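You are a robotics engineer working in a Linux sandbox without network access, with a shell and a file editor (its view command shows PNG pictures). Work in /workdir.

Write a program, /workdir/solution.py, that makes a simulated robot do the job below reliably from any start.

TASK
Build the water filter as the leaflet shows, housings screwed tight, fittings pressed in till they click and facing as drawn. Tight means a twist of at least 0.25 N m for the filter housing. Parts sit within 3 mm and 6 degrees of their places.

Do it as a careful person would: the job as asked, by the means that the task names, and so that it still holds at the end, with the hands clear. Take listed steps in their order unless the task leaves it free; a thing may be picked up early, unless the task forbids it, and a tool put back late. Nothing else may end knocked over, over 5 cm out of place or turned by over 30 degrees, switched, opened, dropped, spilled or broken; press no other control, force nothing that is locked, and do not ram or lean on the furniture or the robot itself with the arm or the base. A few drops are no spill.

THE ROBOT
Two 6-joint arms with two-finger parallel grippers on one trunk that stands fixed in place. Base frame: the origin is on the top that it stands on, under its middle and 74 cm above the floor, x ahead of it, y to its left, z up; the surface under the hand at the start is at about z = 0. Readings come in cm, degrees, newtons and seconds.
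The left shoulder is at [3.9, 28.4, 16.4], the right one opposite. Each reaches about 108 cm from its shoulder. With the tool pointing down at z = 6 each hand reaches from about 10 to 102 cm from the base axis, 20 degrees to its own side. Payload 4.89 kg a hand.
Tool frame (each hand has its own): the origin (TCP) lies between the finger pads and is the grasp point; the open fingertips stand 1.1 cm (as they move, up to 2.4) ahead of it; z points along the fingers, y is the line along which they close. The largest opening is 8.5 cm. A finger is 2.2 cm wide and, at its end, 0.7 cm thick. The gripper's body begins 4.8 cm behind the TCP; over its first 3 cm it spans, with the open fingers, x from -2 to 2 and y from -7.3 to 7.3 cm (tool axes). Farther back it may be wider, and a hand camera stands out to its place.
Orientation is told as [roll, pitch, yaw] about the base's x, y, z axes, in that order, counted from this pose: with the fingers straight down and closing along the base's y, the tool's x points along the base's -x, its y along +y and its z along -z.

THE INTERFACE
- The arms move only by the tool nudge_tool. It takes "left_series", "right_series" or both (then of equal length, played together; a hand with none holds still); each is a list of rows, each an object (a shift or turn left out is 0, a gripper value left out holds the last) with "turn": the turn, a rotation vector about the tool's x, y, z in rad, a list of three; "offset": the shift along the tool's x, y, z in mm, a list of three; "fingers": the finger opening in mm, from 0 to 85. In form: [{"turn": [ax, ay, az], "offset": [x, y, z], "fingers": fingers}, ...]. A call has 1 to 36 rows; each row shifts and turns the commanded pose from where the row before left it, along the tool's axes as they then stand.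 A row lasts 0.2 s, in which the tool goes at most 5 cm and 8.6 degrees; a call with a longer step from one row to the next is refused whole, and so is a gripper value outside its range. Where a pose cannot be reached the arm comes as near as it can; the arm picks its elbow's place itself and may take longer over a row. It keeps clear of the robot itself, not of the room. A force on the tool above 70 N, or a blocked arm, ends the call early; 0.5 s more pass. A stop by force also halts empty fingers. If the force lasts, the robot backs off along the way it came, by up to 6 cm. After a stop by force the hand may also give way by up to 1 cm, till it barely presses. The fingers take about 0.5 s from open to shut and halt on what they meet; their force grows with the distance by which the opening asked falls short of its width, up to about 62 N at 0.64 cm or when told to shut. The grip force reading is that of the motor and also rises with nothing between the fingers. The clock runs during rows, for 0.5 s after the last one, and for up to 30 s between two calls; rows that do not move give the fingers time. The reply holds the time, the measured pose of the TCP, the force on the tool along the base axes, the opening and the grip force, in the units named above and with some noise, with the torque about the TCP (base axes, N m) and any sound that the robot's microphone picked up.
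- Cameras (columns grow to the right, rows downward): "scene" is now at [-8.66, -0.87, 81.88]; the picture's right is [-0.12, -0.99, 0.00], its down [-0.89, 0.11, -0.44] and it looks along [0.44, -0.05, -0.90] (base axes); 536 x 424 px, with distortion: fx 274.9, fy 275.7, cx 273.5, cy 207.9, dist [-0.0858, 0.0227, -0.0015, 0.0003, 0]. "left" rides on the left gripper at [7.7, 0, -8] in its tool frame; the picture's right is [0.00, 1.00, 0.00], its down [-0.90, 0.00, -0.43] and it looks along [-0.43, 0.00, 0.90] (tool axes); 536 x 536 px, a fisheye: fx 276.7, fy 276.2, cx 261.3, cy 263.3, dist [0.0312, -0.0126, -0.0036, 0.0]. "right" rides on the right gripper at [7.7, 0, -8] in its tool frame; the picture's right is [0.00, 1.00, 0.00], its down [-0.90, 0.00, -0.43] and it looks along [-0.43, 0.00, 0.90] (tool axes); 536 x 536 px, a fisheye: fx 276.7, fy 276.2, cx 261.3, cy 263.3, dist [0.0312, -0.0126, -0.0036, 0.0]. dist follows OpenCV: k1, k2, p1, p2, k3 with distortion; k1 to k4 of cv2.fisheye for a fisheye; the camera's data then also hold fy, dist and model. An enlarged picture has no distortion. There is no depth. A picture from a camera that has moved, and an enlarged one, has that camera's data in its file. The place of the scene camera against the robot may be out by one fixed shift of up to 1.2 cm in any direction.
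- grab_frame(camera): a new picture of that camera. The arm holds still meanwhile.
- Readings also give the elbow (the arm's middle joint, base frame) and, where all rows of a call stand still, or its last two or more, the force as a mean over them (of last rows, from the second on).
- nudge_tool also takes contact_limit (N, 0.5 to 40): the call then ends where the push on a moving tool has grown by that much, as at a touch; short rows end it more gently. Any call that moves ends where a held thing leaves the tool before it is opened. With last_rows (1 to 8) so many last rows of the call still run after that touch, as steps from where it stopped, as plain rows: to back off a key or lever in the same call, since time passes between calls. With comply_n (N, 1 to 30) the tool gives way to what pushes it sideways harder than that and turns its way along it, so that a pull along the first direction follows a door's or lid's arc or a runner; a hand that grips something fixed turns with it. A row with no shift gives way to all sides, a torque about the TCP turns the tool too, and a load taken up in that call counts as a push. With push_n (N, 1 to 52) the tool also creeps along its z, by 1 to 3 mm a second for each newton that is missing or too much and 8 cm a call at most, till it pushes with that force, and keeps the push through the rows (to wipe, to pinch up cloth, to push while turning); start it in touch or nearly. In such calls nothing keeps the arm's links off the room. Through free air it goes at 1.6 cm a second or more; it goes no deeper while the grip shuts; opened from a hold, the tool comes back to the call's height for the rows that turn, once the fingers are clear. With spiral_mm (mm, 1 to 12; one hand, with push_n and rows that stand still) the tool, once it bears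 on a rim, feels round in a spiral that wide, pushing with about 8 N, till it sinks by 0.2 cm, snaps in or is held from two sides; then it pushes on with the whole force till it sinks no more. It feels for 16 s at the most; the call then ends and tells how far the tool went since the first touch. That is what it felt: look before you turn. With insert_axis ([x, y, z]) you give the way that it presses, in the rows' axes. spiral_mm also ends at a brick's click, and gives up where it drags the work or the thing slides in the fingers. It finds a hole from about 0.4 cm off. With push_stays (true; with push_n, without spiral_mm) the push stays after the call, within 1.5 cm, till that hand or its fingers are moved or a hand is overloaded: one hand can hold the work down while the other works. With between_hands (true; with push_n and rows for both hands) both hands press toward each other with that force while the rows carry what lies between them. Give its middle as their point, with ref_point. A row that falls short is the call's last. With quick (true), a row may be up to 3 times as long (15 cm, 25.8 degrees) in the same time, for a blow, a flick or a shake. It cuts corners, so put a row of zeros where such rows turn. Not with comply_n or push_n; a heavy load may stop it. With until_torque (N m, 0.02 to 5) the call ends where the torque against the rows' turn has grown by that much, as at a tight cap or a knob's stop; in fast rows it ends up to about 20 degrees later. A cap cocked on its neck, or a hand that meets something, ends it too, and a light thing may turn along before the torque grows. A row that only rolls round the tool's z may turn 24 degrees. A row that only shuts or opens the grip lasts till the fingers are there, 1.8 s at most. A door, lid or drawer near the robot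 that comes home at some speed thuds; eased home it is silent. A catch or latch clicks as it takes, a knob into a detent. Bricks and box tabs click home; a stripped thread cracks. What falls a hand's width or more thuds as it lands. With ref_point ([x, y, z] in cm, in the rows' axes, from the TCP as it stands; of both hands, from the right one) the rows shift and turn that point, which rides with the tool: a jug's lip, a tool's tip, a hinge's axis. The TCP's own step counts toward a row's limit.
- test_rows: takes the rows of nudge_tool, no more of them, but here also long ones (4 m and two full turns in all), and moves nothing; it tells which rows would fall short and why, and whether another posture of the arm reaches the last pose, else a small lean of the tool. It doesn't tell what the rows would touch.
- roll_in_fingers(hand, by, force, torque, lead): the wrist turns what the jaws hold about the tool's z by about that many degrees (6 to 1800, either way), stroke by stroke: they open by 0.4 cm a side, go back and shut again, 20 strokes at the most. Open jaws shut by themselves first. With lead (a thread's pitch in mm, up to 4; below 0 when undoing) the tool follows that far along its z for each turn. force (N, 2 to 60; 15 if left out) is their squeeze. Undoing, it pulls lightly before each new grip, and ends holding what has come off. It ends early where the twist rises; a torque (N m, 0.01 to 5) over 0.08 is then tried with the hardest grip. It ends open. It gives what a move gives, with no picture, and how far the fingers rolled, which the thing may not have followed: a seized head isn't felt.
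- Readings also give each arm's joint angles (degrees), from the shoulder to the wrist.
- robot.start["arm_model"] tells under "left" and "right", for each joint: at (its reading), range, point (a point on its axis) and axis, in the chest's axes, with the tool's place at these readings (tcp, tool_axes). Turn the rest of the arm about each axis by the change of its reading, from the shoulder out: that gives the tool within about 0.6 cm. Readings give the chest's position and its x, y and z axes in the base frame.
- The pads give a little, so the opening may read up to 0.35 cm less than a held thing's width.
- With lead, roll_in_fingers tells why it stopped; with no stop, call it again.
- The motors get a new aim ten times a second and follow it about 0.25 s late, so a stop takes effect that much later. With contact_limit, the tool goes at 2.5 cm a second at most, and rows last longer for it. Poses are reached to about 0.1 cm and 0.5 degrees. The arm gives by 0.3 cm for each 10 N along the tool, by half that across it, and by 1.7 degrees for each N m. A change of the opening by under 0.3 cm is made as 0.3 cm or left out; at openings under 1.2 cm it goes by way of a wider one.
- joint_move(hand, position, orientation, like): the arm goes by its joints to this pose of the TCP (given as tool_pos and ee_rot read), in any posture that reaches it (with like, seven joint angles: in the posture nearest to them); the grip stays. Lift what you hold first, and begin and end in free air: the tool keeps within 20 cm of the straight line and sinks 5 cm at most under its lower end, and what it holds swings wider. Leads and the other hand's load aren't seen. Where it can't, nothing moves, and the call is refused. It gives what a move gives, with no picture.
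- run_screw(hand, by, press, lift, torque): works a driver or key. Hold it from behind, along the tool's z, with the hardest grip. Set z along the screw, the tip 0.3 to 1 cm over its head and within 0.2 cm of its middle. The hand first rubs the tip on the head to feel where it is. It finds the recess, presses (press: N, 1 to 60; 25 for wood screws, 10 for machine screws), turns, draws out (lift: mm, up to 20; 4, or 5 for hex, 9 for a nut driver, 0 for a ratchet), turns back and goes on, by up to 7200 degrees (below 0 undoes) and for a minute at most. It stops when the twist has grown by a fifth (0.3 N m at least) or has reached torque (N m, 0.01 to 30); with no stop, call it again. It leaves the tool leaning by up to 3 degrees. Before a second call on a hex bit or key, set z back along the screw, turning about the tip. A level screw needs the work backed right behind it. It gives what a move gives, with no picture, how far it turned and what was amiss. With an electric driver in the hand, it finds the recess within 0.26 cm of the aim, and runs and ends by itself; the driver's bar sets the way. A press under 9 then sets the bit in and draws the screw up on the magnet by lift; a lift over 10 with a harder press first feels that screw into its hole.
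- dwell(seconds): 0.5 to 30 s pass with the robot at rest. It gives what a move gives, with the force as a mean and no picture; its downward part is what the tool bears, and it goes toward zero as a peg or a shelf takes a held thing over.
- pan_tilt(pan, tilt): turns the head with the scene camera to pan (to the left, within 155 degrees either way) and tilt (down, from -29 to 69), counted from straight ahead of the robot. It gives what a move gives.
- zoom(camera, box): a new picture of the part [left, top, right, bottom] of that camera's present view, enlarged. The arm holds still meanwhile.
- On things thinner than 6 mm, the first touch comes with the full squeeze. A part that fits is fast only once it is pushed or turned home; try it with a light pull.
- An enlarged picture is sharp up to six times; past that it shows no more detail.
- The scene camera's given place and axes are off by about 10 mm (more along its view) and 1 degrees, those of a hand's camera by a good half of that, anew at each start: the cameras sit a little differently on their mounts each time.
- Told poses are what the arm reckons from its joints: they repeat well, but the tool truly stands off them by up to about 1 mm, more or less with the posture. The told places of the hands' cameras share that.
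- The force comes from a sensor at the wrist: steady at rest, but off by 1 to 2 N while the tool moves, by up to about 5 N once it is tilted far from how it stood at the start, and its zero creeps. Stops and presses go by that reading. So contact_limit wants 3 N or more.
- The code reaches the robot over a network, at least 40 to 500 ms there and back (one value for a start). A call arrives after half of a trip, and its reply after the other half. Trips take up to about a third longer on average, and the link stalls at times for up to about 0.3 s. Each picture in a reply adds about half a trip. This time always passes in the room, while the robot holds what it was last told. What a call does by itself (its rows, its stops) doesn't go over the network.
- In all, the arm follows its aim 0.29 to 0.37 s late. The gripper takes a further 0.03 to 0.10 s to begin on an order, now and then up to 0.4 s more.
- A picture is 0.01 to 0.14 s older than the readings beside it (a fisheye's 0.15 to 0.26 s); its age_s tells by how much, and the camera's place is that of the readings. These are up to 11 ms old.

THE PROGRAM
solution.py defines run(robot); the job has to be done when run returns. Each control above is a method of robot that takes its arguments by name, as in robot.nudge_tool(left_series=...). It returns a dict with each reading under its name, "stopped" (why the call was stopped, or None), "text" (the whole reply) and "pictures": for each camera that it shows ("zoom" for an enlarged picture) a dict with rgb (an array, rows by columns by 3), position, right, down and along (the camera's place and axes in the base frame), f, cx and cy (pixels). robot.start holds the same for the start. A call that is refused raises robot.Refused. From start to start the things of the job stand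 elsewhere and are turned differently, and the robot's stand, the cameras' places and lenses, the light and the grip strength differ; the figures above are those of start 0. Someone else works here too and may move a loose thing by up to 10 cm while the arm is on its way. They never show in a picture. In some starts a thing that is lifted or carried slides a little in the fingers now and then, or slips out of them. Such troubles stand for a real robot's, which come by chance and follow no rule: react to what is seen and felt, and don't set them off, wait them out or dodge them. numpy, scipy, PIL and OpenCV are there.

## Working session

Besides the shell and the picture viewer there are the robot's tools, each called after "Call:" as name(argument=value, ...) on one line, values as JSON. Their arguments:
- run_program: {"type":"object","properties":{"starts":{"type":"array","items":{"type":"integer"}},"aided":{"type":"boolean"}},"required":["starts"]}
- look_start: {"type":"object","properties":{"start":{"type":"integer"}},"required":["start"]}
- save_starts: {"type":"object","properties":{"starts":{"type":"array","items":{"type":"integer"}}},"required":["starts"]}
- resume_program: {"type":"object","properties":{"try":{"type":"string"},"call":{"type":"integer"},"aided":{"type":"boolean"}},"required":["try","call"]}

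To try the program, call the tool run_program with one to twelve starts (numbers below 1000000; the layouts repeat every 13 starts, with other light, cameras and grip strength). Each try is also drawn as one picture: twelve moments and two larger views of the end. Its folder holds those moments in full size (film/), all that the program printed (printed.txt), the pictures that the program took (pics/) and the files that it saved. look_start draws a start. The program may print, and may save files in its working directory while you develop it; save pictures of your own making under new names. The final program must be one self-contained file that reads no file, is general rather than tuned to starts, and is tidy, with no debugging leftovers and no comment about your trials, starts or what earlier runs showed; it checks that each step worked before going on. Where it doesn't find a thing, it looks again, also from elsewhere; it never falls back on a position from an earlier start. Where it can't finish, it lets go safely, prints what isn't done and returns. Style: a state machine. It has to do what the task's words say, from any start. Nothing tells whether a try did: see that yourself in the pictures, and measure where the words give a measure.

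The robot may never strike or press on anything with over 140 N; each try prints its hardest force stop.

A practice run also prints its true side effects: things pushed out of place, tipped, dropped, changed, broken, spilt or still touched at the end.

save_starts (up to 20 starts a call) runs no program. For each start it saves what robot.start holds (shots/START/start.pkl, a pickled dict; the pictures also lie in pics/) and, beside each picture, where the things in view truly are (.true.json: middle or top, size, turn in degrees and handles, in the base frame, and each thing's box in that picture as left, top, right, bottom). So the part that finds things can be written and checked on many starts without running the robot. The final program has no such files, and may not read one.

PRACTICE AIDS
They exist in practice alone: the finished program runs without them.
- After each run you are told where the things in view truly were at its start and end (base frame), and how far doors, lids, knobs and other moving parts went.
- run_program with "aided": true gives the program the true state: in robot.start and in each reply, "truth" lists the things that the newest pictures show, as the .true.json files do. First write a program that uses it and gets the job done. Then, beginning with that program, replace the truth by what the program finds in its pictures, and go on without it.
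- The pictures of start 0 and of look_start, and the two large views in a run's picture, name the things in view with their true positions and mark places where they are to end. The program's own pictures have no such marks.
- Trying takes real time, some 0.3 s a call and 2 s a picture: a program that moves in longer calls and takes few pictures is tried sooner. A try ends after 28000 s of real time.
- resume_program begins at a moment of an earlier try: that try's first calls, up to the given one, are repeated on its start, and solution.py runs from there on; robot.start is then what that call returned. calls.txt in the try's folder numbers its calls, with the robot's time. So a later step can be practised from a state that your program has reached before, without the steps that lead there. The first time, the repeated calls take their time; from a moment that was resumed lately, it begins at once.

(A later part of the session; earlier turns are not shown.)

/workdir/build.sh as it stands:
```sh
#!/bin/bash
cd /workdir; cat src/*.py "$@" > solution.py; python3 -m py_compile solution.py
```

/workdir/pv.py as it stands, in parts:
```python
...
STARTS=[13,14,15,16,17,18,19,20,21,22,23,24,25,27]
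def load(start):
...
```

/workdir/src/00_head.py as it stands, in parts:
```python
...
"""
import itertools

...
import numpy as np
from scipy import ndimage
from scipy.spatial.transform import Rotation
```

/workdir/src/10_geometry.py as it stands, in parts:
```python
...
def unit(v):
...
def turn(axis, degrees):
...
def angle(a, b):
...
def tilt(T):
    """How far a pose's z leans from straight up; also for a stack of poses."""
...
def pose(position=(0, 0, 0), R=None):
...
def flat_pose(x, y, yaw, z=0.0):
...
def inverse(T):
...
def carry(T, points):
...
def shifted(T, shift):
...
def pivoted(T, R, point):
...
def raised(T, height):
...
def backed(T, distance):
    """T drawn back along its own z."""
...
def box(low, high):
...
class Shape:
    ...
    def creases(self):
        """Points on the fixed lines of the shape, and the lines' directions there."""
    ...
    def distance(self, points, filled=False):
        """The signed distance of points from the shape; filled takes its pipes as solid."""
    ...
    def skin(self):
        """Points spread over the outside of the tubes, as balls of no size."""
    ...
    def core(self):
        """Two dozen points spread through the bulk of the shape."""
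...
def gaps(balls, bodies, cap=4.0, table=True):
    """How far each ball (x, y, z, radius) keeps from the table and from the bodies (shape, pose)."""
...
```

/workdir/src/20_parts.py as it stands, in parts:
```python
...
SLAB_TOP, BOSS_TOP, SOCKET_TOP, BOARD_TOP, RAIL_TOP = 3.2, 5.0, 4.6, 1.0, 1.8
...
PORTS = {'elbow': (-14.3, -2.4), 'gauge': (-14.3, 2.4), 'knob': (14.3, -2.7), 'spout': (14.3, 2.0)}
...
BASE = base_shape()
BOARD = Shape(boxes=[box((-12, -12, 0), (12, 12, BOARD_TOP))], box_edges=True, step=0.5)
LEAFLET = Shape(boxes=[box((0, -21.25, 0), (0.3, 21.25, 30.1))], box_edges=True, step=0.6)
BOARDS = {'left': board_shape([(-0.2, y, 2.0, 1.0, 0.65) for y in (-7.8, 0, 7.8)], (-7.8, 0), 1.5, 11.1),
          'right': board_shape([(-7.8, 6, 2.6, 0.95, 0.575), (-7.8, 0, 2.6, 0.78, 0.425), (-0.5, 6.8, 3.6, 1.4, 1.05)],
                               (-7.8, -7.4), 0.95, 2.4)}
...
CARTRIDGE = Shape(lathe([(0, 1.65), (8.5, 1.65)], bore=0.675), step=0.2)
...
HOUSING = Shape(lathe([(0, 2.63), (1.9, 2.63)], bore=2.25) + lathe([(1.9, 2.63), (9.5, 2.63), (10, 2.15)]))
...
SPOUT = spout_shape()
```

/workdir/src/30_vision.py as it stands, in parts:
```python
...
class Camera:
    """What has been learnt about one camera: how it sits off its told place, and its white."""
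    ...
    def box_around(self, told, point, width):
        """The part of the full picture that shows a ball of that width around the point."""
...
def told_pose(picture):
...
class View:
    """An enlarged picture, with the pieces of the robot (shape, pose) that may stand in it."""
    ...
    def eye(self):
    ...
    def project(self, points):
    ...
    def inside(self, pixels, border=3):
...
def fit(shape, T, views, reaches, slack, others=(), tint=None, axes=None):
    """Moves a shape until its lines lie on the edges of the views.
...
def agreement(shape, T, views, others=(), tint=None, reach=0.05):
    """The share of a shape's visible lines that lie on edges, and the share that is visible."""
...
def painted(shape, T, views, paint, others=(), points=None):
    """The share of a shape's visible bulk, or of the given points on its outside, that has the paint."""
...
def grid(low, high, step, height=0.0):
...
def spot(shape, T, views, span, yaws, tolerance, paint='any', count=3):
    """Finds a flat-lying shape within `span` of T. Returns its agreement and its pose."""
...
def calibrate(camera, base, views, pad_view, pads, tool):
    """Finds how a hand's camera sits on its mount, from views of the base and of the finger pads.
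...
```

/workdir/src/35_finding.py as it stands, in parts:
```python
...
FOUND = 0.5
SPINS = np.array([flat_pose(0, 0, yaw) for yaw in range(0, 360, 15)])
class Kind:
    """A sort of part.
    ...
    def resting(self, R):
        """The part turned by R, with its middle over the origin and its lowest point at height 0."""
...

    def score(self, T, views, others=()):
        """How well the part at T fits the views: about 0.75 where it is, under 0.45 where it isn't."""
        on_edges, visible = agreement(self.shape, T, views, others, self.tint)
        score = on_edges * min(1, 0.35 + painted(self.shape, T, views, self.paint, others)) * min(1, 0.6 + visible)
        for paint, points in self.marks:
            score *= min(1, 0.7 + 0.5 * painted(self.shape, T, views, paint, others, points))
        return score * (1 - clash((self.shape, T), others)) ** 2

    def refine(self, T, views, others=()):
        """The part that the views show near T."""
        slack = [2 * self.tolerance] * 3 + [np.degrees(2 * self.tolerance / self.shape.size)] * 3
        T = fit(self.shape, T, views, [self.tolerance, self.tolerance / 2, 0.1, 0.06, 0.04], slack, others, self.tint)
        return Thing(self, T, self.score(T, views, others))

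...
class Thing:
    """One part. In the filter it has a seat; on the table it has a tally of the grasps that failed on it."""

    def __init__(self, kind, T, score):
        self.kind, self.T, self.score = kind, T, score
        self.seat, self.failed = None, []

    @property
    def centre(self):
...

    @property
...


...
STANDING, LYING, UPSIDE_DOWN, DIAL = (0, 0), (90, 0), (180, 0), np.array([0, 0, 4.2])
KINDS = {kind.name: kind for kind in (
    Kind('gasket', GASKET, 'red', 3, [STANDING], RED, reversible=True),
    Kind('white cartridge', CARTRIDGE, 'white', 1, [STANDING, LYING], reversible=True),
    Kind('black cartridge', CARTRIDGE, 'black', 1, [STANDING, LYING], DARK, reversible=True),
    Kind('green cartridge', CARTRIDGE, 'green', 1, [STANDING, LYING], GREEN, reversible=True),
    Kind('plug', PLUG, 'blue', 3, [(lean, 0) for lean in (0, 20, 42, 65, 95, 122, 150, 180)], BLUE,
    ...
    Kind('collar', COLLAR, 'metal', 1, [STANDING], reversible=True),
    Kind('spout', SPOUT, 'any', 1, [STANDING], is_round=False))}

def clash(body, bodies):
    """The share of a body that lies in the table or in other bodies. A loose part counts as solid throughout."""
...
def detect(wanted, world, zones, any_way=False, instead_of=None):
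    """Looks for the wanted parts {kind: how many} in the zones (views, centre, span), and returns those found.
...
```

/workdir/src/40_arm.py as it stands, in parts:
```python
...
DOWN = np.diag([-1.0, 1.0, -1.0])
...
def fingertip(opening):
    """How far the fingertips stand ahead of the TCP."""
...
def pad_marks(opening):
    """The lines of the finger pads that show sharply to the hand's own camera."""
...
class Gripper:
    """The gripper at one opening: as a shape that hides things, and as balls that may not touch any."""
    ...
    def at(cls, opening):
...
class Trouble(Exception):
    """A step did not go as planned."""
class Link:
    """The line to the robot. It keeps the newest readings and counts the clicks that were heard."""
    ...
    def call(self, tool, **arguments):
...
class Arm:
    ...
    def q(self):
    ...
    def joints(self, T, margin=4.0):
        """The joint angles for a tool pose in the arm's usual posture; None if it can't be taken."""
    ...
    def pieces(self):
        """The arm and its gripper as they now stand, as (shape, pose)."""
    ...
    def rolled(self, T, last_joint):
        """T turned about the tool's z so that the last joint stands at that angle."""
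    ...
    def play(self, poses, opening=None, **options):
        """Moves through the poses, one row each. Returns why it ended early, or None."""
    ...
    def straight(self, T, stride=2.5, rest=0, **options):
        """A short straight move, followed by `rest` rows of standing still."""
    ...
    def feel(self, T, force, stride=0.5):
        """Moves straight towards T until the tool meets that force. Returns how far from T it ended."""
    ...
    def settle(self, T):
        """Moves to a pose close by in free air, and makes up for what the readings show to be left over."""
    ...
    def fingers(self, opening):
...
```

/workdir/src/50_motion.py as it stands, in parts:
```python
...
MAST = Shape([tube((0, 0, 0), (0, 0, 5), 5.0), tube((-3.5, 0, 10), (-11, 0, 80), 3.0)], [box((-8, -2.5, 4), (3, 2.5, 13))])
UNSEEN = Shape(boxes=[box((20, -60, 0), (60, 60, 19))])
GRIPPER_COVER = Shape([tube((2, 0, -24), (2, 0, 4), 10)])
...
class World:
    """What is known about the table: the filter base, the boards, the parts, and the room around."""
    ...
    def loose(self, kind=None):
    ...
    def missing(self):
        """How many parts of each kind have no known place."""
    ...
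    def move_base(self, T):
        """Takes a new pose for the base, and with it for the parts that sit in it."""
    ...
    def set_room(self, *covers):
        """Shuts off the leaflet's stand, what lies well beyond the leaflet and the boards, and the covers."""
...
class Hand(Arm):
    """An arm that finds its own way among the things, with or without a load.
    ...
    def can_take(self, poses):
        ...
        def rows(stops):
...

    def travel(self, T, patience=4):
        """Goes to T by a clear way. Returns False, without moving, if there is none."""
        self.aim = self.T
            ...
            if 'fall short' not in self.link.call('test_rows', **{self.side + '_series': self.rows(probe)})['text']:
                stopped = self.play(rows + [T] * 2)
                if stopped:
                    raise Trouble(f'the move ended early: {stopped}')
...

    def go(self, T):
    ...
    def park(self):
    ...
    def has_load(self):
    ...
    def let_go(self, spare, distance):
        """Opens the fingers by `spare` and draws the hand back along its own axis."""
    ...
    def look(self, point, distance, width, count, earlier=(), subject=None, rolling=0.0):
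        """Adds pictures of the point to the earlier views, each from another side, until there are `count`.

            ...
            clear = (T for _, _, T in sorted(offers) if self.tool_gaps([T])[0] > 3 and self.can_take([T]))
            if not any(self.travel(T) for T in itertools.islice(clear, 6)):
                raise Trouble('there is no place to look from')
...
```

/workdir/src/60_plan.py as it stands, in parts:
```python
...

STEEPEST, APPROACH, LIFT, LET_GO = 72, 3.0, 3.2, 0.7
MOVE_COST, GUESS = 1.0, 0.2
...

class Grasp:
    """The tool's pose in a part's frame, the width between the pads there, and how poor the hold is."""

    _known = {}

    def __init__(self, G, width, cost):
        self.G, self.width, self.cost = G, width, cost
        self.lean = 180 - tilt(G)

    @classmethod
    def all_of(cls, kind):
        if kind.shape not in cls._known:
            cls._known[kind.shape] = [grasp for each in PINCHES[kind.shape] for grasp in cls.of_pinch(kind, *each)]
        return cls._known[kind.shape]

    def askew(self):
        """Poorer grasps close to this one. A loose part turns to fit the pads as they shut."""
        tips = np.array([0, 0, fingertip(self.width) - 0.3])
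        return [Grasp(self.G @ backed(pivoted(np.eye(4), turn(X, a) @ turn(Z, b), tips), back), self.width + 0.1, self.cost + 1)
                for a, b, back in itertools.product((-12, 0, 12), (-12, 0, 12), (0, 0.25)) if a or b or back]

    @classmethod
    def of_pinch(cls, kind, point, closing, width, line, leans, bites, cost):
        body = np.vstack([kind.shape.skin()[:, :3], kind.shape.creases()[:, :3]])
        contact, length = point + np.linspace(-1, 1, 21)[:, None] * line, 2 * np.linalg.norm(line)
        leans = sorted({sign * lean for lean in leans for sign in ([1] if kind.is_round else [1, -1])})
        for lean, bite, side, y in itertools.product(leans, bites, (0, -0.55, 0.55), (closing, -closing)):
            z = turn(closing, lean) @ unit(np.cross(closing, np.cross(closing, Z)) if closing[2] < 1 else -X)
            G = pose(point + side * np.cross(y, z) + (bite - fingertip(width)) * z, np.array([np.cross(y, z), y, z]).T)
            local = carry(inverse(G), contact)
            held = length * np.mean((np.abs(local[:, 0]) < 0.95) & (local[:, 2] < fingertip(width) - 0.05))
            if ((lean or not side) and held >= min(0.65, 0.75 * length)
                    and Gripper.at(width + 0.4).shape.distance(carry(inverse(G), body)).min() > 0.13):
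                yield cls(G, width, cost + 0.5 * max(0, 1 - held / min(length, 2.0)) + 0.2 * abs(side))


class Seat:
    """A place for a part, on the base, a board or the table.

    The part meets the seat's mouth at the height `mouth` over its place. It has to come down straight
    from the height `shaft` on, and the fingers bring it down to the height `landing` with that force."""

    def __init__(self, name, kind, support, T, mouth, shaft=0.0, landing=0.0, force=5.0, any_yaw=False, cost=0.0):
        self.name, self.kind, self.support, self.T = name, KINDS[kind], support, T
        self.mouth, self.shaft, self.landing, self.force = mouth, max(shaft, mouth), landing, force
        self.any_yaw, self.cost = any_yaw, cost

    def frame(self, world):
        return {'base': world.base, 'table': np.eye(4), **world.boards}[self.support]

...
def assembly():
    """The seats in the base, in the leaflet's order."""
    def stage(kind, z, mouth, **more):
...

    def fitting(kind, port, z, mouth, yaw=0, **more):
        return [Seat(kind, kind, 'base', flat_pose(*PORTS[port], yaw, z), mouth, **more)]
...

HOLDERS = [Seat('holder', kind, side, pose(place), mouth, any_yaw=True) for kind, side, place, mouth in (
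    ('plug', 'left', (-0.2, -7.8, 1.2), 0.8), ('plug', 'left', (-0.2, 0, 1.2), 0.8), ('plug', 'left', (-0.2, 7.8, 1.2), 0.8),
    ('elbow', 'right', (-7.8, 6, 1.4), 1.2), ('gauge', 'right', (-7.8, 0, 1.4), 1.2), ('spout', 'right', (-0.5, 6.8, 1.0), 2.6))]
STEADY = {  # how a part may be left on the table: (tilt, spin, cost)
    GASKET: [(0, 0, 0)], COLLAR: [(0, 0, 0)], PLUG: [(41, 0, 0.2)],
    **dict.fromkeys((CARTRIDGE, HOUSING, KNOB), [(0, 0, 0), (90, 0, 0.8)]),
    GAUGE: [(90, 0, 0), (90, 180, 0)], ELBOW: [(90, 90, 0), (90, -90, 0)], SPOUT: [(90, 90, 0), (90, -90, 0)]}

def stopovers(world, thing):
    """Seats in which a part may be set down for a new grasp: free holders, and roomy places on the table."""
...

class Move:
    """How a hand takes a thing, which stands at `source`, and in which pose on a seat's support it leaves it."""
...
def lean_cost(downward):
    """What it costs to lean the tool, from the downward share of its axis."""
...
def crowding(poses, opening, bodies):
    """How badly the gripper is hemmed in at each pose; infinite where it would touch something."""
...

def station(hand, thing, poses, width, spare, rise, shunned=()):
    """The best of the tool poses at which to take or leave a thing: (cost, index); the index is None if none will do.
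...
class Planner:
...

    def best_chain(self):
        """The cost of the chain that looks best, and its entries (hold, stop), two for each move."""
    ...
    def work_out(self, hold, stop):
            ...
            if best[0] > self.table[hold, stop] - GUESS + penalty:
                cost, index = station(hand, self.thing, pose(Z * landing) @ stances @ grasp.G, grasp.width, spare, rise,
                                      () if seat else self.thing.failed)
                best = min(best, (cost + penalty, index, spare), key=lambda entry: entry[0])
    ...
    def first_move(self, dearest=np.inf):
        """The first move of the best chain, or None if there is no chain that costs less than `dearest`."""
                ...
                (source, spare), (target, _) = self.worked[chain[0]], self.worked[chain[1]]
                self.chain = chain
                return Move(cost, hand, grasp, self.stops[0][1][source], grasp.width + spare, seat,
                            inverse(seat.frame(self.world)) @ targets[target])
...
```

```bash
cd /workdir && python3 - <<'EOF'
p='src/60_plan.py'; s=open(p).read()
a=s.index("class Grasp:"); b=s.index("    @classmethod\n    def all_of")
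s=s[:a]+'''class Grasp:
    """The tool's pose in a part's frame, the width between the pads there, how poor the hold is,
    and how far back along its axis the hand is clear of the part."""

    _known = {}

    def __init__(self, G, width, cost=0.0, approach=3.0):
        self.G, self.width, self.cost, self.approach = G, width, cost, approach

'''+s[b:]
a=s.index("    def askew(self):"); b=s.index("class Seat:")
s=s[:a]+'''    @classmethod
    def of_pinch(cls, kind, point, closing, width, line, leans, bites, cost):
        body = np.vstack([kind.shape.skin()[:, :3], kind.shape.creases()[:, :3]])
        contact, length = point + np.linspace(-1, 1, 21)[:, None] * line, 2 * np.linalg.norm(line)
        leans = sorted({sign * lean for lean in leans for sign in ([1] if kind.is_round else [1, -1])})
        upright, tip = unit(np.cross(closing, np.cross(closing, Z)) if closing[2] < 1 else -X), fingertip(width)
        for lean, bite, side, y in itertools.product(leans, bites, (0, -0.55, 0.55), (closing, -closing)):
            z = turn(closing, lean) @ upright
            G = pose(point + side * np.cross(y, z) + (bite - tip) * z, np.array([np.cross(y, z), y, z]).T)
            touching, part = carry(inverse(G), contact), carry(inverse(G), body)
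            held = length * np.mean((np.abs(touching[:, 0]) < 0.95) & (touching[:, 2] < tip - 0.05))
            if ((lean or not side) and held >= min(0.65, 0.75 * length)
                    and Gripper.at(width + 0.4).shape.distance(part).min() > 0.13):
                yield cls(G, width, cost + 0.5 * max(0, 1 - held / min(length, 2.0)) + 0.2 * abs(side),
                          max(3.0, tip + 0.8 - part[np.abs(part[:, 0]) < 1.6, 2].min()))

    def askew(self):
        """Poorer grasps close to this one. A loose part turns to fit the pads as they shut."""
        tips = np.array([0, 0, fingertip(self.width) - 0.3])
        return [Grasp(self.G @ backed(pivoted(np.eye(4), turn(X, a) @ turn(Z, b), tips), back), self.width + 0.1,
                      self.cost + 0.6 + 0.02 * (abs(a) + abs(b)) + back, self.approach)
                for a, b, back in itertools.product((-12, 0, 12), (-12, 0, 12), (0, 0.25)) if a or b or back]


'''+s[b:]
s=s.replace("STEEPEST, APPROACH, LIFT, LET_GO = 72, 3.0, 3.2, 0.7","STEEPEST, LIFT, LET_GO = 72, 3.2, 0.7")
a=s.index("class Seat:"); b=s.index("    def frame(self")
s=s[:a]+'''class Seat:
    """A place for a part, on the base, a board or the table.

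    The part meets the seat's mouth at the height `mouth` over its place. It has to come down straight
    from the height `shaft` on, and comes to rest at the height `landing`. `fit` tells what then makes it
    fast: 'hook' (and press), 'push', 'click' or 'screw'."""

    def __init__(self, name, kind, support, T, mouth, shaft=0.0, landing=0.0, fit=None, any_yaw=False, cost=0.0):
        self.name, self.kind, self.support, self.T = name, KINDS[kind], support, T
        self.mouth, self.shaft, self.landing, self.fit = mouth, max(shaft, mouth), landing, fit
        self.any_yaw, self.cost = any_yaw, cost

'''+s[b:]
a=s.index("    def fitting(kind"); b=s.index("HOLDERS = ")
s=s[:a]+'''    def fitting(kind, port, z, mouth, yaw=0, fit='click'):
        return [Seat(kind, kind, 'base', flat_pose(*PORTS[port], yaw, z), mouth, fit=fit)]

    return (stage('gasket', SLAB_TOP, 1.8, landing=2.0, fit='hook') + stage('{} cartridge', SLAB_TOP, 1.8)
            + stage('plug', 10.9, 0.8, fit='push') + stage('housing', 3.68, 1.32, shaft=9.6, landing=0.95, fit='screw')
            + fitting('gauge', 'gauge', 3.4, 1.2, -90) + fitting('elbow', 'elbow', 3.4, 1.2, 180)
            + fitting('knob', 'knob', 3.84, 1.21) + fitting('collar', 'spout', SLAB_TOP, 1.4, fit=None)
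            + fitting('spout', 'spout', 3.0, 1.6))


'''+s[b:]
a=s.index("def stopovers("); b=s.index("class Move:")
s=s[:a]+'''def roomy_places(world, thing):
    """Up to four points on the table with room for the thing and a hand."""
    places = grid((22, -42), (52, 42), 2, 1.0)
    room = gaps(np.pad(places, ((0, 0), (0, 1))), world.bodies(thing) + world.room, 9, table=False)
    found = []
    for k in np.argsort(0.08 * np.linalg.norm(places - (40, 0, 0), axis=1) - room):
        if room[k] > min(thing.kind.shape.size + 0.5, 7) and all(np.linalg.norm(places[k] - old) > 11 for old in found):
            found.append(places[k] * (1, 1, 0))
    return found[:4]


def stopovers(world, thing):
    """Seats in which a part may be set down for a new grasp: free holders, and roomy places on the table."""
    kind, taken = thing.kind, [other.body for other in world.things if other is not thing]
    seats = [seat for seat in HOLDERS if seat.kind is kind and clash((kind.shape, seat.frame(world) @ seat.T), taken) < 0.02]
    return seats + [Seat('table', kind.name, 'table', shifted(kind.resting(turn(Y, lean) @ turn(Z, spin)), place), 0.0,
                         any_yaw=True, cost=cost)
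                    for place in roomy_places(world, thing) for lean, spin, cost in STEADY[kind.shape]]


'''+s[b:]
a=s.index("def station("); b=s.index("    def best_chain(self):")
s=s[:a]+'''def station(hand, thing, stances, grasp, spare, rise, shunned=()):
    """The best of a thing's stances in which to take or leave it: (cost, index); the index is None if none will do.

    The hand comes or goes along its own axis when open by `spare`, and straight up by `rise` when shut."""
    bodies, poses = hand.world.bodies(thing) + hand.world.room, stances @ grasp.G
    cost = lean_cost(-poses[:, 2, 2]) + 0.0008 * np.degrees(np.arccos(np.clip(poses[:, :3, 0] @ hand.aim[:3, 0], -1, 1)))
    for P in shunned:
        cost += 1.5 * (np.abs(poses[:, :3, :3] - P[:3, :3]).max(axis=(1, 2)) < 0.45)
    for k in np.flatnonzero(np.isfinite(cost)):
        cost[k] += np.inf if hand.joints(poses[k]) is None else 0
    worst = np.zeros(len(poses))
    for more, back, up in ((spare, 0, 0), (0, 0, 0), (spare, grasp.approach / 2, 0), (spare, grasp.approach, 0),
                           (0, 0, rise / 3), (0, 0, 2 * rise / 3), (0, 0, rise)):
        left = np.flatnonzero(np.isfinite(cost + worst))
        if len(left):
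            moved = [raised(backed(P, back), up) for P in poses[left]]
            worst[left] = np.maximum(worst[left], crowding(moved, grasp.width + more, bodies))
    for k in np.argsort(cost + worst):
        if not np.isfinite(cost[k] + worst[k]):
            break
        if hand.can_take([poses[k], backed(poses[k], grasp.approach), raised(poses[k], rise)]):
            return cost[k] + worst[k], k
    return np.inf, None


def askew_grasps(world, thing):
    """The askew grasps that have the most room round a hemmed-in thing."""
    stances, bodies, offers = thing.kind.stances(thing.T), world.bodies(thing) + world.room, []
    for grasp in Grasp.all_of(thing.kind):
        steep = stances[(stances @ grasp.G)[:, 2, 2] < -0.6]
        offers += [(near.cost + crowding(steep @ near.G, near.width + LET_GO, bodies).min(), near)
                   for near in (grasp.askew() if len(steep) else ())]
    return [grasp for cost, grasp in sorted(offers, key=lambda offer: offer[0])[:120] if np.isfinite(cost)]


class Planner:
    """Finds the cheapest chain of up to three moves that brings a thing to a goal seat.

    A table holds the cost of every hold (hand, grasp) at every stop (seat, stances); stop 0 is where
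    the thing is. It starts with guesses, and only the entries on the best chain are worked out."""

    def __init__(self, hands, thing, goal, more_grasps=(), in_hand=None):
        self.thing, self.world, kind = thing, hands[0].world, thing.kind
        self.holds = [in_hand] * bool(in_hand) + list(itertools.product(hands, [*Grasp.all_of(kind), *more_grasps]))
        self.stops = [(None, kind.stances(thing.T))] + [(seat, seat.frame(self.world) @ kind.stances(T))
                                                        for seat in [goal] + stopovers(self.world, thing) for T in seat.poses()]
        self.is_goal = np.array([seat is goal for seat, _ in self.stops])
        self.fees = np.array([seat.cost if seat else np.inf for seat, _ in self.stops])
        self.dues = np.array([grasp.cost + MOVE_COST + 0.3 * (hand.outward * thing.centre[1] < 0) for hand, grasp in self.holds])
        axes = np.array([grasp.G[:3, 2] for _, grasp in self.holds])
        self.table = np.array([lean_cost(-stances[:, 2, :3] @ axes.T).min(axis=0) for _, stances in self.stops]).T + GUESS
        self.worked = {}
        if in_hand:
            self.table[:, 0] = np.inf
            self.table[0, 0], self.worked[0, 0] = 0, (0, 0)

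'''+s[b:]
s=s.replace('''                cost, index = station(hand, self.thing, pose(Z * landing) @ stances @ grasp.G, grasp.width, spare, rise,
                                      () if seat else self.thing.failed)''','''                cost, index = station(hand, self.thing, pose(Z * landing) @ stances, grasp, spare, rise,
                                      () if seat else self.thing.failed)''')
s=s.replace("                self.chain = chain\n","")
s=s.rstrip()+"\n\n\n"
open(p,'w').write(s)

p='src/35_finding.py'; s=open(p).read()
a=s.index("    def score(self, T, views"); b=s.index("    def refine(self")
s=s[:a]+'''    def likeness(self, T, views, others):
        """How well the part at T fits the views: about 0.75 where it is, under 0.45 where it isn't."""
        on_edges, visible = agreement(self.shape, T, views, others, self.tint)
        score = on_edges * min(1, 0.35 + painted(self.shape, T, views, self.paint, others)) * min(1, 0.6 + visible)
        for paint, points in self.marks:
            score *= min(1, 0.7 + 0.5 * painted(self.shape, T, views, paint, others, points))
        return score

    def score(self, T, views, others):
        """The likeness of a loose part, which cannot lie within the others."""
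        return self.likeness(T, views, others) * (1 - clash((self.shape, T), others)) ** 2

'''+s[b:]
s=s.replace("def refine(self, T, views, others=()):","def refine(self, T, views, others):")
s=s.replace('''    """One part. In the filter it has a seat; on the table it has a tally of the grasps that failed on it."""''','''    """One part, with the tool poses that failed on it. In the filter it has a seat, and may have been turned."""''')
s=s.replace("self.seat, self.failed = None, []","self.failed, self.seat, self.turned = [], None, 0.0")
s=s.replace("Kind('spout', SPOUT, 'any', 1, [STANDING], is_round=False))}","Kind('spout', SPOUT, 'any', 1, [STANDING, (90, 90), (90, -90)], is_round=False))}")
s=s.rstrip()+"\n\n\n"
open(p,'w').write(s)
p='src/30_vision.py'; s=open(p).read(); open(p,'w').write(s.rstrip()+"\n\n\n")
EOF
cat > src/70_builder.py <<'EOF'
# ---------------------------------------------------------------------------- the state machine

PATIENCE = 16
HOVER, HOOK_TILT = 0.45, 5
PRESS_GRASP = Grasp(pose(Z * (0.5 + fingertip(4.8)), DOWN), 4.8)
SCREW_HEIGHT, FREE_TURNING, TIGHT = 13.3, 900, 0.45
LANDMARKS = {  # shape, paint, a rough pose, how far off it may stand, its yaws, tolerance, width of the picture
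    'base': (BASE, 'any', flat_pose(32, 0, 0), (19, 25), range(0, 180, 4), 0.5, 66),
    'left': (BOARD, 'wood', flat_pose(38, 30, 0), (17, 20), range(-44, 46, 4), 0.6, 66),
    'right': (BOARD, 'wood', flat_pose(38, -30, 0), (17, 20), range(-44, 46, 4), 0.6, 66),
    'leaflet': (LEAFLET, 'any', pose((60, 0, 0), turn(Y, 30)), (17, 38), range(-30, 31, 3), 0.75, 90)}


class Builder:
    """Builds the filter. Each state is a method that does one step and returns the next state."""

    def __init__(self, robot):
        self.link, self.world = Link(robot), World()
        self.hands = left, right = [Hand(self.link, side, self.world) for side in ('left', 'right')]
        left.other, right.other = right, left
        self.hand, self.todo, self.attempts = left, assembly(), 0
        self.thing, self.move, self.frame = None, None, None
        self.places, self.second_chance = [], False

    def run(self):
        state = self.overview
        while state:
            try:
                state = state()
            except Trouble as trouble:
                print(f'{self.seat.name}: {trouble}')
                state = self.recover

    # ---- helpers

    @property
    def seat(self):
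        return self.todo[0]

    def count_attempt(self):
        """Counts one more attempt at the present seat, and tells whether that is one too many."""
        self.attempts += 1
        return self.attempts > PATIENCE

    def use(self, hand):
        hand.other.park()
        self.hand = hand
        return hand

    def use_nearest(self, point):
        return self.use(self.hands[int(point[1] < 0)])

    def seek_near(self, *points):
        """Starts a search that begins at the points and goes on over the whole table."""
        known = [T[:3, 3] + 3 * X for T in (*self.world.boards.values(), self.world.base)]
        everywhere = known + list(grid((22, -54), (48, 54), 26))
        if points:
            everywhere.sort(key=lambda place: np.linalg.norm(place - points[0]))
        self.places = [point * (1, 1, 0) for point in points] + everywhere
        return self.seek

    def lose(self, *things):
        self.world.things = [thing for thing in self.world.things if thing not in things]
        self.thing = None
        return self.seek_near(*(thing.centre for thing in things))

    def review(self, views):
        """The loose things that should show in the views, but don't."""
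        gone = []
        for thing in self.world.loose():
            others = self.world.bodies(thing)
            in_view = [view for view in views if agreement(*thing.body, [view], others)[1] > 0.65
                       and view.inside(view.project(carry(thing.T, thing.kind.shape.core()))).all()]
            if thing is not self.thing and len(in_view) > 1:
                seen = thing.kind.refine(thing.T, in_view, others)
                if seen.score > thing.score:
                    thing.T, thing.score = seen.T, seen.score
                elif seen.score < min(FOUND - 0.08, thing.score - 0.2):
                    gone.append(thing)
        return gone

    def follow_base(self, views):
        """Takes the base's pose from the views. Tells whether it is still about where it was."""
        others = [thing.body for thing in self.world.things]
        T = fit(BASE, self.world.base, views, [0.5, 0.25, 0.12, 0.06], (0.8, 0.8, 0, 0, 0, 3), others)
        found = agreement(BASE, T, views, others, reach=0.08)[0] > 0.45
        if found:
            self.world.move_base(T)
        return found

    def find_base(self):
        """Finds the base anew after it has been moved."""
        views = self.hand.look(self.world.base[:3, 3], 46, 56, 2)
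        self.world.move_base(spot(BASE, self.world.base, views, 13, range(-45, 46, 3), 0.4, count=8)[1])
        if not self.follow_base(views):
            raise Trouble('the base is not in sight')

    def measure_grip(self, view):
        """Finds how the load sits in the fingers. It may have slid or turned between the pads."""
        hand, kind = self.hand, self.thing.kind
        if not hand.has_load():
            raise Trouble('the part has slipped out')
        skew = np.degrees(0.05 / kind.shape.size) + 3 * (self.move.grasp not in Grasp.all_of(kind))

        def reading(grip):
            T = fit(kind.shape, hand.T @ grip, [view], [0.15, 0.08, 0.05, 0.03], (0.2, 0.08, 0.3, skew, 5, skew),
                    tint=kind.tint, axes=hand.T[:3, :3])
            return kind.likeness(T, [view], ()), inverse(hand.T) @ T

        score, grip = reading(hand.grip)
        if score < 0.7:
            slid = max((reading(shifted(pivoted(hand.grip, turn(Y, a), 1.5 * Z), (x, 0, z))) for a, x, z in
                        itertools.product((-12, 0, 12), (-0.5, 0, 0.5), (-0.4, 0.2, 0.8))), key=lambda pair: pair[0])
            score, grip = slid if slid[0] > score + 0.08 else (score, grip)
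        if score > 0.35:
            hand.grip, self.thing.T = grip, hand.T @ grip

    def check_grip(self):
        self.measure_grip(self.hand.picture(carry(self.hand.T @ self.hand.grip, self.thing.kind.shape.centre),
                                            2.2 * self.thing.kind.shape.size + 2))

    def tool_at(self, height):
        """The tool's pose that holds the load at that height over its target."""
        return raised(self.frame @ self.move.target, height) @ inverse(self.hand.grip)

    def height(self):
        """How high the load is over its target."""
        return (self.hand.T @ self.hand.grip - self.frame @ self.move.target)[2, 3]

    def release(self):
        self.thing.T = self.hand.T @ self.hand.grip
        self.thing.seat = self.seat if self.move.seat is self.seat else None
        self.hand.let_go(LET_GO, self.move.grasp.approach)

    def set_down(self):
        """Lowers the load onto a roomy place of the table, just as it is held, and lets it go."""
        hand = self.hand
        for place in roomy_places(self.world, hand.held):
            if hand.travel(shifted(hand.T, (place - carry(hand.T @ hand.grip, hand.held.kind.shape.centre)) * (1, 1, 0))):
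                break
        hand.feel(raised(hand.aim, -hand.aim[2, 3]), 5)
        hand.held.T = hand.T @ hand.grip
        hand.let_go(LET_GO, 5)

    # ---- states: getting to know the table

    def overview(self):
        """Finds the base, the boards and the leaflet roughly, with the scene camera."""
        if self.attempts:
            self.link.call('pan_tilt', pan=(0, 12, -12)[self.attempts % 3], tilt=(55, 64)[self.attempts % 2])
        picture = self.link.call('grab_frame', camera='scene')['pictures']['scene']
        camera, robot, found = Camera('scene', picture), self.hands[0].pieces() + self.hands[1].pieces(), {}
        for name, (shape, paint, rough, span, yaws, tolerance, width) in LANDMARKS.items():
            part = camera.box_around(told_pose(picture), carry(rough, shape.centre), width)
            view = View(camera, self.link.call('zoom', camera='scene', box=part)['pictures']['zoom'], robot)
            score, found[name] = spot(shape, rough, [view], np.array(span), yaws, tolerance, paint, 6)
            if score < 0.25:
                raise Trouble(f'the scene camera does not show the {name} {"board" if shape is BOARD else "clearly"}')
        self.world.base, self.world.leaflet, self.world.boards = found.pop('base'), found.pop('leaflet'), found
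        return self.survey

    def survey(self):
        """Calibrates the hands' cameras on the base, and finds the parts."""
        world, zones = self.world, []
        world.set_room(UNSEEN)
        rough_base, rough_boards = world.base, dict(world.boards)
        for hand in self.hands:
            hand.fingers(5)
            hand.park()
        for hand in self.hands:
            middle = world.base[:3, 3] + 3 * Z
            views = self.use(hand).look(middle, 42, 40, 3, rolling=0.15)
            pads = hand.picture(carry(hand.T, 0.5 * Z), 10)
            pads.robot_pieces = []
            world.base, quality = calibrate(hand.camera, world.base, views, pads, pad_marks(hand.width), hand.T)
            if quality < 0.6:
                raise Trouble(f'the {hand.side} camera could not be calibrated')
            board = shifted(rough_boards[hand.side], world.base[:3, 3] - rough_base[:3, 3])
            zones += [(views, middle, 18), (hand.look(board[:3, 3] + (3, 0, 2), 46, 44, 3), board[:3, 3] + 3 * X, 21)]
            quality, world.boards[hand.side] = spot(BOARDS[hand.side], board, zones[-1][0], 3.5, range(-6, 7, 2), 0.35)
            if quality < 0.45:
                raise Trouble(f'the {hand.side} board does not show clearly')
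        world.leaflet = shifted(world.leaflet, world.base[:3, 3] - rough_base[:3, 3])
        world.set_room()
        world.things = detect(world.missing(), world, [zones[0], zones[1], zones[3]])
        return self.seek_near()

    def seek(self):
        """Looks at one place after another for the parts whose place is not known."""
        world = self.world
        if not world.missing() or not self.places:
            return self.choose
        place = self.places.pop(0)
        try:
            views = self.use_nearest(place).look(place + 2 * Z, 44, 44, 3)
        except Trouble:
            return self.seek
        gone = self.review(views)
        world.things = [thing for thing in world.things if thing not in gone]
        for any_way in (False, True):
            world.things += detect(world.missing(), world, [(views, place, 20)], any_way)
        return self.seek

    # ---- states: fetching a part

    def choose(self):
        """Picks the part that is easiest to bring to the next seat."""
        if not self.todo or self.count_attempt():
            return self.finish
        things, dearest = self.world.loose(self.seat.kind), np.inf
        if not things:
            return self.seek_near()
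        self.thing = things[0]
        for thing in things if len(things) > 1 else ():
            move = Planner(self.hands, thing, self.seat).first_move(dearest)
            if move:
                self.thing, dearest = thing, move.cost
        return self.locate

    def locate(self):
        """Looks closely at the chosen part and at its neighbours."""
        thing, size = self.thing, self.thing.kind.shape.size
        views = self.use_nearest(thing.centre).look(thing.centre, max(25, 3.5 * size), 2 * size + 12, 2 + (tilt(thing.T) > 15),
                                                    subject=(*thing.body, self.world.bodies(thing)))
        found = []
        for any_way in (False, True):
            if not any(seen.score > FOUND + 0.15 for seen in found):
                found += detect({thing.kind: 1}, self.world, [(views, thing.centre, 2)], any_way, thing)
        if not found:
            return self.lose(thing)
        seen = max(found, key=lambda seen: seen.score)
        thing.T, thing.score = seen.T, seen.score
        gone = self.review(views)
        return self.lose(*gone) if gone else self.pick

    def pick(self):
        """Takes the part and lifts it."""
        thing, kind = self.thing, self.thing.kind
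        move = self.move = (Planner(self.hands, thing, self.seat).first_move(9)
                            or Planner(self.hands, thing, self.seat, askew_grasps(self.world, thing)).first_move())
        if not move:
            raise Trouble('there is no way to take the part')
        hand, grasp, others = self.use(move.hand), move.grasp, self.world.bodies(thing)
        thing.failed.append(move.source @ grasp.G)
        hand.fingers(move.opening)
        hand.go(backed(move.source @ grasp.G, grasp.approach))
        view = hand.picture(thing.centre, 2.2 * kind.shape.size + 3)
        source = fit(kind.shape, move.source, [view], [0.25, 0.12, 0.06, 0.03], (0.3, 0.3, 0.02, 0.5, 0.5, 2), others, kind.tint)
        if kind.likeness(source, [view], others) < 0.4 - 0.1 * (len(thing.failed) - 1):
            raise Trouble('the part is no longer where it was')
        hand.settle(backed(source @ grasp.G, grasp.approach))
        if hand.feel(source @ grasp.G, 6) > 0.25:
            raise Trouble('the hand met something on its way to the part')
        hand.grip = inverse(hand.T) @ source
        hand.fingers(grasp.width - (0.55 if kind.shape is CARTRIDGE else 0.75))
        if not -0.35 < hand.width - grasp.width < 0.35:
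            raise Trouble('the fingers did not shut on the part as planned')
        hand.held, hand.held_width, hand.grip = thing, hand.width, shifted(hand.grip, -Y * (hand.grip - inverse(grasp.G))[1, 3])
        hand.straight(raised(hand.aim, LIFT), 1.0, rest=1)
        self.check_grip()
        thing.failed, self.second_chance = [], True
        return self.bring

    def bring(self):
        """Carries the part to above its seat, or to above a place where it can be taken in a better way."""
        hand, thing, grasp, world = self.hand, self.thing, self.move.grasp, self.world
        as_held = Grasp(inverse(hand.grip), grasp.width, 0, grasp.approach)
        move = Planner(self.hands, thing, self.seat, in_hand=(hand, as_held)).first_move()
        if move:
            self.move.seat, self.move.target = move.seat, move.target
        seat, self.frame = self.move.seat, self.move.seat.frame(world)
        heights = [seat.shaft + 1.5]
        if seat is self.seat:
            top = max([BOSS_TOP] + [carry(other.T, other.kind.shape.skin()[:, :3])[:, 2].max() for other in world.things if other.seat])
            heights = np.linspace(max(top + 1.5 - seat.T[2, 3], heights[0]), heights[0], 3)
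        if not any(hand.travel(self.tool_at(height), 12) for height in np.unique(heights)[::-1]):
            raise Trouble('there is no clear way to carry the part')
        self.check_grip()
        if seat is self.seat and not self.follow_base([hand.picture((self.frame @ seat.T)[:3, 3] * (1, 1, 0) + 4 * Z, 30)]):
            self.find_base()
            return self.finish if self.count_attempt() else self.bring
        return self.align

    # ---- states: putting a part in

    def align(self):
        """Brings the part just over the mouth of its seat, going by pictures that show both."""
        hand, seat, world = self.hand, self.move.seat, self.world
        self.frame = seat.frame(world)
        hand.settle(self.tool_at(max(self.height(), seat.shaft + HOVER)))
        if hand.feel(self.tool_at(seat.mouth + HOVER), 6) > 0.3:
            raise Trouble('the part met something on its way down')
        mouth = (self.frame @ self.move.target)[:3, 3] + Z * seat.mouth
        below = [thing for thing in world.things if thing.seat and seat.fit == 'push' and np.linalg.norm(thing.centre - mouth) < 5]
        shape, T = below[0].body if below else (BASE if seat is self.seat else BOARDS.get(seat.support), self.frame)
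        for _ in range(3 if shape else 0):
            view = hand.picture(mouth + Z, 15 if self.thing.kind.shape.size > 4 else 12)
            self.measure_grip(view)
            others = [thing.body for thing in world.things if thing not in below]
            seen = fit(shape, T, [view], [0.15, 0.08, 0.05, 0.03], (0.3, 0.3, 0.02 if below else 0.15, 0.3, 0.3, 1), others)
            self.frame, T = seen @ inverse(T) @ self.frame, seen
            off = np.linalg.norm((self.tool_at(seat.mouth + HOVER) - hand.T)[:3, 3])
            hand.settle(self.tool_at(seat.mouth + HOVER))
            if off < 0.2:
                break
        return self.hook if seat.fit == 'hook' else self.insert

    def hook(self):
        """Hooks a gasket's far side over its boss, and draws the near side after it."""
        hand = self.hand
        centre = (self.frame @ self.move.target)[:3, 3]
        far = unit((centre - hand.T[:3, 3]) * (1, 1, 0))

        def tilted(height, shift):
            return shifted(pivoted(self.tool_at(height), turn(np.cross(Z, far), HOOK_TILT), centre + Z * height), shift * far)

        hand.settle(tilted(self.seat.mouth + HOVER, 0.1))
        hand.feel(tilted(self.seat.mouth - 0.7, 0.1), 4, 0.1)
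        hand.straight(tilted(self.height() + 0.05, -0.08), rest=2)
        self.release()
        return self.inspect

    def insert(self):
        """Lowers the part into its seat, and pushes it home where the seat asks for that."""
        hand, seat, clicks = self.hand, self.move.seat, self.link.clicks
        hand.feel(self.tool_at(seat.landing - (0.4 if seat.mouth else 1.0)), 20 if seat.fit == 'push' else 5, 0.2)
        if seat.mouth and seat.fit != 'screw' and self.height() > seat.mouth - 0.3 and hand.has_load():
            hand.play([hand.aim] * 2, push_n=20 if seat.fit in ('push', 'click') else 9, spiral_mm=4,
                      insert_axis=(-hand.T[2, :3]).tolist())
        for force in (25, 40) if seat.fit in ('push', 'click') else ():
            if self.link.clicks == clicks and self.height() < seat.mouth - 0.3 and (seat.fit == 'click' or self.height() > 0.1):
                hand.feel(raised(hand.aim, -2.5), force, 0.2)
        if not hand.has_load():
            raise Trouble('the part has slipped out')
        self.release()
        if seat is not self.seat:
            return self.choose
        if seat.fit == 'click' and self.link.clicks > clicks:
            return self.accept
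        return self.inspect

    def inspect(self):
        """Looks at how the part sits in its seat, and decides what it still needs."""
        hand, thing, seat, kind = self.hand, self.thing, self.seat, self.thing.kind
        if self.count_attempt():
            return self.finish
        home, width = self.world.base @ seat.T, 2 * kind.shape.size + 12
        middle = carry(home, kind.shape.centre)
        views = hand.look(middle, max(25, 3.5 * kind.shape.size), width, 2, [hand.picture(middle, width)],
                          (kind.shape, home, self.world.bodies(thing)))
        if not self.follow_base(views):
            self.find_base()
            return self.inspect
        home, others = self.world.base @ seat.T, self.world.bodies(thing)
        found = [fit(kind.shape, raised(home, height), views, [0.25, 0.12, 0.06, 0.04], (0.4, 0.4, 0.4, 8, 8, 6), others, kind.tint)
                 for height in np.linspace(0, seat.mouth, 4)]
        thing.score, thing.T = max(((kind.likeness(T, views, others), T) for T in found), key=lambda pair: pair[0])
        offset = thing.T[:3, 3] - home[:3, 3]
        centred = thing.score > FOUND - 0.1 and np.linalg.norm(offset[:2]) < 0.35
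        if centred and seat.fit == 'screw':
            return self.screw
        if centred and seat.fit != 'click' and offset[2] < 0.2 and tilt(thing.T) < 5:
            return self.accept
        if centred and seat.fit == 'hook':
            return self.press
        thing.seat = None
        return self.pick if thing.score > FOUND + 0.1 else self.locate

    def press(self):
        """Pushes a gasket down its boss with two fingertips, one of them on its highest side."""
        slope = self.thing.T[:2, 2]
        stances = np.array(sorted(self.world.base @ self.seat.T @ SPINS, key=lambda T: -abs(T[:2, 1] @ slope)))
        for count, hand in itertools.product((6, len(stances)), (self.hand, self.hand.other)):
            best = station(hand, self.thing, stances[:count], PRESS_GRASP, 0, 0)[1]
            if best is not None:
                break
        else:
            raise Trouble('there is no way to press the gasket')
        self.use(hand).fingers(PRESS_GRASP.width)
        hand.go(raised(stances[best] @ PRESS_GRASP.G, 2.5))
        view = hand.picture(stances[best][:3, 3] + Z, 12)
        base = fit(BASE, self.world.base, [view], [0.15, 0.08, 0.05, 0.03], (0.3, 0.3, 0.1, 0.3, 0.3, 1), [self.thing.body])
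        down = base @ inverse(self.world.base) @ stances[best] @ PRESS_GRASP.G
        hand.settle(raised(down, 2.2))
        hand.feel(raised(down, -1.2), 35)
        hand.straight(raised(down, 4), rest=1)
        return self.inspect

    def wrench(self):
        """The hand that can turn the housing furthest in one stroke, with the stroke's first and last wrist angle."""
        offers, top = [], pose(np.r_[self.thing.centre[:2], SCREW_HEIGHT], DOWN)
        bodies = self.world.bodies(self.thing) + self.world.room
        for hand in (self.hand, self.hand.other):
            def is_free(angle):
                T = hand.rolled(top, angle)
                return T is not None and hand.can_take([T, raised(T, 4)]) and crowding([T], 7.0, bodies)[0] < 1
            runs = [list(run) for free, run in itertools.groupby(np.arange(-165, 166, 15) * hand.roll_sense, is_free) if free]
            offers += [(len(run), hand, run[0], run[-1]) for run in runs if len(run) > 5]
        if not offers:
            raise Trouble('no hand can turn the housing')
        return max(offers, key=lambda offer: offer[0])[1:]

    def screw(self):
        """Turns the housing down, stroke by stroke, until it is tight."""
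        hand, first, last = self.wrench()
        thing, top = self.thing, pose(np.r_[self.thing.centre[:2], SCREW_HEIGHT], DOWN)
        self.use(hand).fingers(7.0)
        hand.go(raised(hand.rolled(top, first), 4))
        view = hand.picture(thing.centre + 2 * Z, 17)
        thing.T = fit(HOUSING, thing.T, [view], [0.2, 0.1, 0.05], (0.2, 0.2, 0.05, 0.5, 0.5, 0), self.world.bodies(thing))
        top = pose(np.r_[carry(thing.T, 8 * Z)[:2], SCREW_HEIGHT], DOWN)
        hand.settle(raised(hand.rolled(top, first), 4))
        if hand.feel(hand.rolled(top, first), 8) > 0.3:
            raise Trouble('the hand met something on its way to the housing')
        stroke, seated = abs(last - first), False
        for _ in range(int(2 + 2000 / stroke)):
            hand.fingers(4.6)
            if not 4.95 < hand.width < 5.7:
                raise Trouble('the fingers did not shut on the housing')
            if seated and self.tighten():
                hand.aim = hand.T
                hand.let_go(1.2, 5)
                return self.accept
            if not seated:
                quick = np.clip(FREE_TURNING - thing.turned, 0, stroke)
                seated = any(hand.spin(degrees, step, push_n=push, until_torque=0.15)
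                             for degrees, step, push in ((quick, 22, 6), (stroke - quick, 3.5, 12)) if degrees > 1)
            else:
                seated = False
            thing.turned += abs(hand.q[5] - first)
            hand.fingers(6.5)
            hand.aim = hand.T
            hand.straight(hand.rolled(top, hand.q[5]))
            hand.spin((first - hand.q[5]) * hand.roll_sense, 23)
        raise Trouble('the housing does not get tight')

    def tighten(self):
        """Turns on in small steps. Tells whether the twist has become tight; it is left standing then."""
        for _ in range(12):
            self.hand.play([self.hand.aim @ flat_pose(0, 0, 2.5)] * 3, push_n=15)
            if self.hand.reading('wrist_torque')[2] > TIGHT:
                return True
        return False

    def accept(self):
        """Notes that the part is home."""
        self.thing.seat, self.thing.T = self.seat, self.world.base @ self.seat.T
        self.todo.pop(0)
        self.thing, self.attempts = None, 0
        return self.choose

    # ---- states: when something went wrong, and the end

    def recover(self):
        """Frees the hand, and goes on from what is still known."""
        hand, thing = self.hand, self.thing
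        if self.count_attempt():
            return self.finish
        if not self.world.things:
            return self.overview
        hand.play([hand.aim] * 3)
        hand.aim = hand.T
        if hand.has_load():
            hand.feel(raised(hand.aim, LIFT), 15)
            if self.second_chance:
                self.second_chance = False
                self.check_grip()
                return self.bring
            self.set_down()
            return self.choose
        slipped = hand.held
        if slipped:
            thing.T = hand.T @ hand.grip
            if np.linalg.norm((self.world.base @ self.seat.T - thing.T)[:2, 3]) < 1:
                thing.seat = self.seat
        hand.let_go(LET_GO, 4)
        if thing and thing.seat:
            return self.inspect
        return self.lose(thing) if slipped else self.choose

    def finish(self):
        """Leaves the hands empty and clear, and tells what is not done."""
        for hand in (self.hand, self.hand.other) if self.world.room else ():
            with contextlib.suppress(Trouble):
                if hand.has_load():
                    self.set_down()
                hand.held = None
                hand.park()
        print('Not done: ' + ', '.join(seat.name for seat in self.todo) if self.todo else 'The filter is built.')
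        return None


def run(robot):
    Builder(robot).run()
EOF
python3 - <<'EOF'
p='/workdir/src/00_head.py'; s=open(p).read(); s=s.replace("import itertools","import contextlib\nimport itertools").replace("from scipy import ndimage\n",""); open(p,'w').write(s)
p='/workdir/src/50_motion.py'; s=open(p).read()
s=s.replace("box((20, -60, 0), (60, 60, 19))","box((23, -60, 0), (60, 60, 19))")
s=s.replace('''                stopped = self.play(rows + [T] * 2)
''','''                near = [T[2, 3] < 20 and np.linalg.norm((row - T)[:3, 3]) < 6 for row in rows].count(True)
                stopped = (self.play(rows[:-near]) or self.play(rows[-near:] + [T], contact_limit=12) if near and guarded
                           else self.play(rows + [T] * 2))
''').replace('''    def travel(self, T, patience=4):
        """Goes to T by a clear way. Returns False, without moving, if there is none."""''','''    def travel(self, T, patience=4, guarded=True):
        """Goes to T by a clear way, feeling its way at a low end. Returns False, without moving, if there is none."""''').replace("if not any(self.travel(T) for T in itertools.islice(clear, 6)):","if not any(self.travel(T, guarded=False) for T in itertools.islice(clear, 6)):")
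open(p,'w').write(s)
EOF
grep -n "ndimage" src/*.py
cat > t14.py <<'EOF'
from pv import *
for s in STARTS:
    st,cams,V,w,H=load(s); R=pickle.load(open('cache/cal%d.pkl'%s,'rb')); out=[]; t0=time.time()
    for v,(name,(shape,paint,rough,span,yaws,tol,wd)) in zip(V['scene','scene'],LANDMARKS.items()):
        sc,T=spot(shape,rough,[v],np.array(span),yaws,tol,paint,6); ref=R.get({'base':'baseleft','leaflet':'leaflet'}.get(name,'board'+name))
        out.append('%s %.2f d%s y%.0f'%(name[:4],sc,(T-ref)[:2,3].round(1),angle(T[:3,1],ref[:3,1])))
    print(s,'%.0fs'%(time.time()-t0),' '.join(out),flush=True)
EOF
OMP_NUM_THREADS=1 python3 t14.py
```

```text
13 2s base 0.74 d[ 0.4 -1.5] y0 left 0.62 d[ 0.1 -1.3] y0 righ 0.45 d[ 0.9 -1.9] y0 leaf 0.79 d[ 1.9 -1.3] y1
14 2s base 0.65 d[-0.6 -1.1] y179 left 0.63 d[-0.2 -1.1] y1 righ 0.44 d[-3.3 -1.3] y1 leaf 0.88 d[-0.4 -1.1] y0
15 2s base 0.66 d[ 0.8 -0.8] y180 left 0.70 d[ 0.8 -0.8] y0 righ 0.62 d[ 0.8 -0.9] y0 leaf 0.80 d[ 1.6 -1. ] y0
16 2s base 0.68 d[ 0.5 -0.5] y179 left 0.73 d[ 0.7 -0.6] y0 righ 0.49 d[ 0.6 -0.6] y0 leaf 0.85 d[ 1.1 -0.4] y0
17 2s base 0.65 d[ 1.  -0.5] y179 left 0.58 d[ 0.6 -1. ] y0 righ 0.58 d[ 1.3 -0.6] y0 leaf 0.86 d[ 0.7 -0.4] y0
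18 2s base 0.67 d[-1.1  1.1] y180 left 0.59 d[-1.6  1.2] y1 righ 0.55 d[-0.6  1.3] y1 leaf 0.88 d[-1.1  1.1] y0
19 2s base 0.69 d[ 1.5 -0.6] y1 left 0.52 d[ 1.8 -0.3] y0 righ 0.46 d[ 1.5 -1.1] y0 leaf 0.81 d[ 1.7 -0.7] y0
20 2s base 0.66 d[ 1.7 -0.8] y179 left 0.65 d[ 2.2 -1. ] y1 righ 0.46 d[-1.2 -7.8] y18 leaf 0.86 d[ 2.1 -0.8] y0
21 2s base 0.68 d[ 0.5 -0.3] y0 left 0.75 d[ 0.6 -0.4] y0 righ 0.66 d[ 0.6 -0.3] y0 leaf 0.89 d[ 0.5 -0.3] y0
22 2s base 0.63 d[-1.2  1.4] y179 left 0.70 d[-1.2  1.7] y0 righ 0.56 d[-1.  1.] y0 leaf 0.78 d[0.6 1.9] y0
23 2s base 0.66 d[-0.5  0.2] y179 left 0.69 d[-0.7  0.2] y1 righ 0.64 d[-0.1  0.6] y0 leaf 0.91 d[-0.5  0.3] y0
24 2s base 0.66 d[-0.   1.4] y1 left 0.50 d[0.3 2.2] y1 righ 0.54 d[-0.2  1.3] y1 leaf 0.82 d[-0.2  1.4] y0
25 2s base 0.61 d[-1.1  1.8] y180 left 0.48 d[-1.9  1.5] y0 righ 0.56 d[-0.6  2. ] y1 leaf 0.88 d[-1.4  1.9] y0
27 2s base 0.66 d[0.1 1.9] y178 left 0.60 d[0.5 1.6] y1 righ 0.49 d[0.1 2.6] y1 leaf 0.72 d[-1.2  1.9] y1
```

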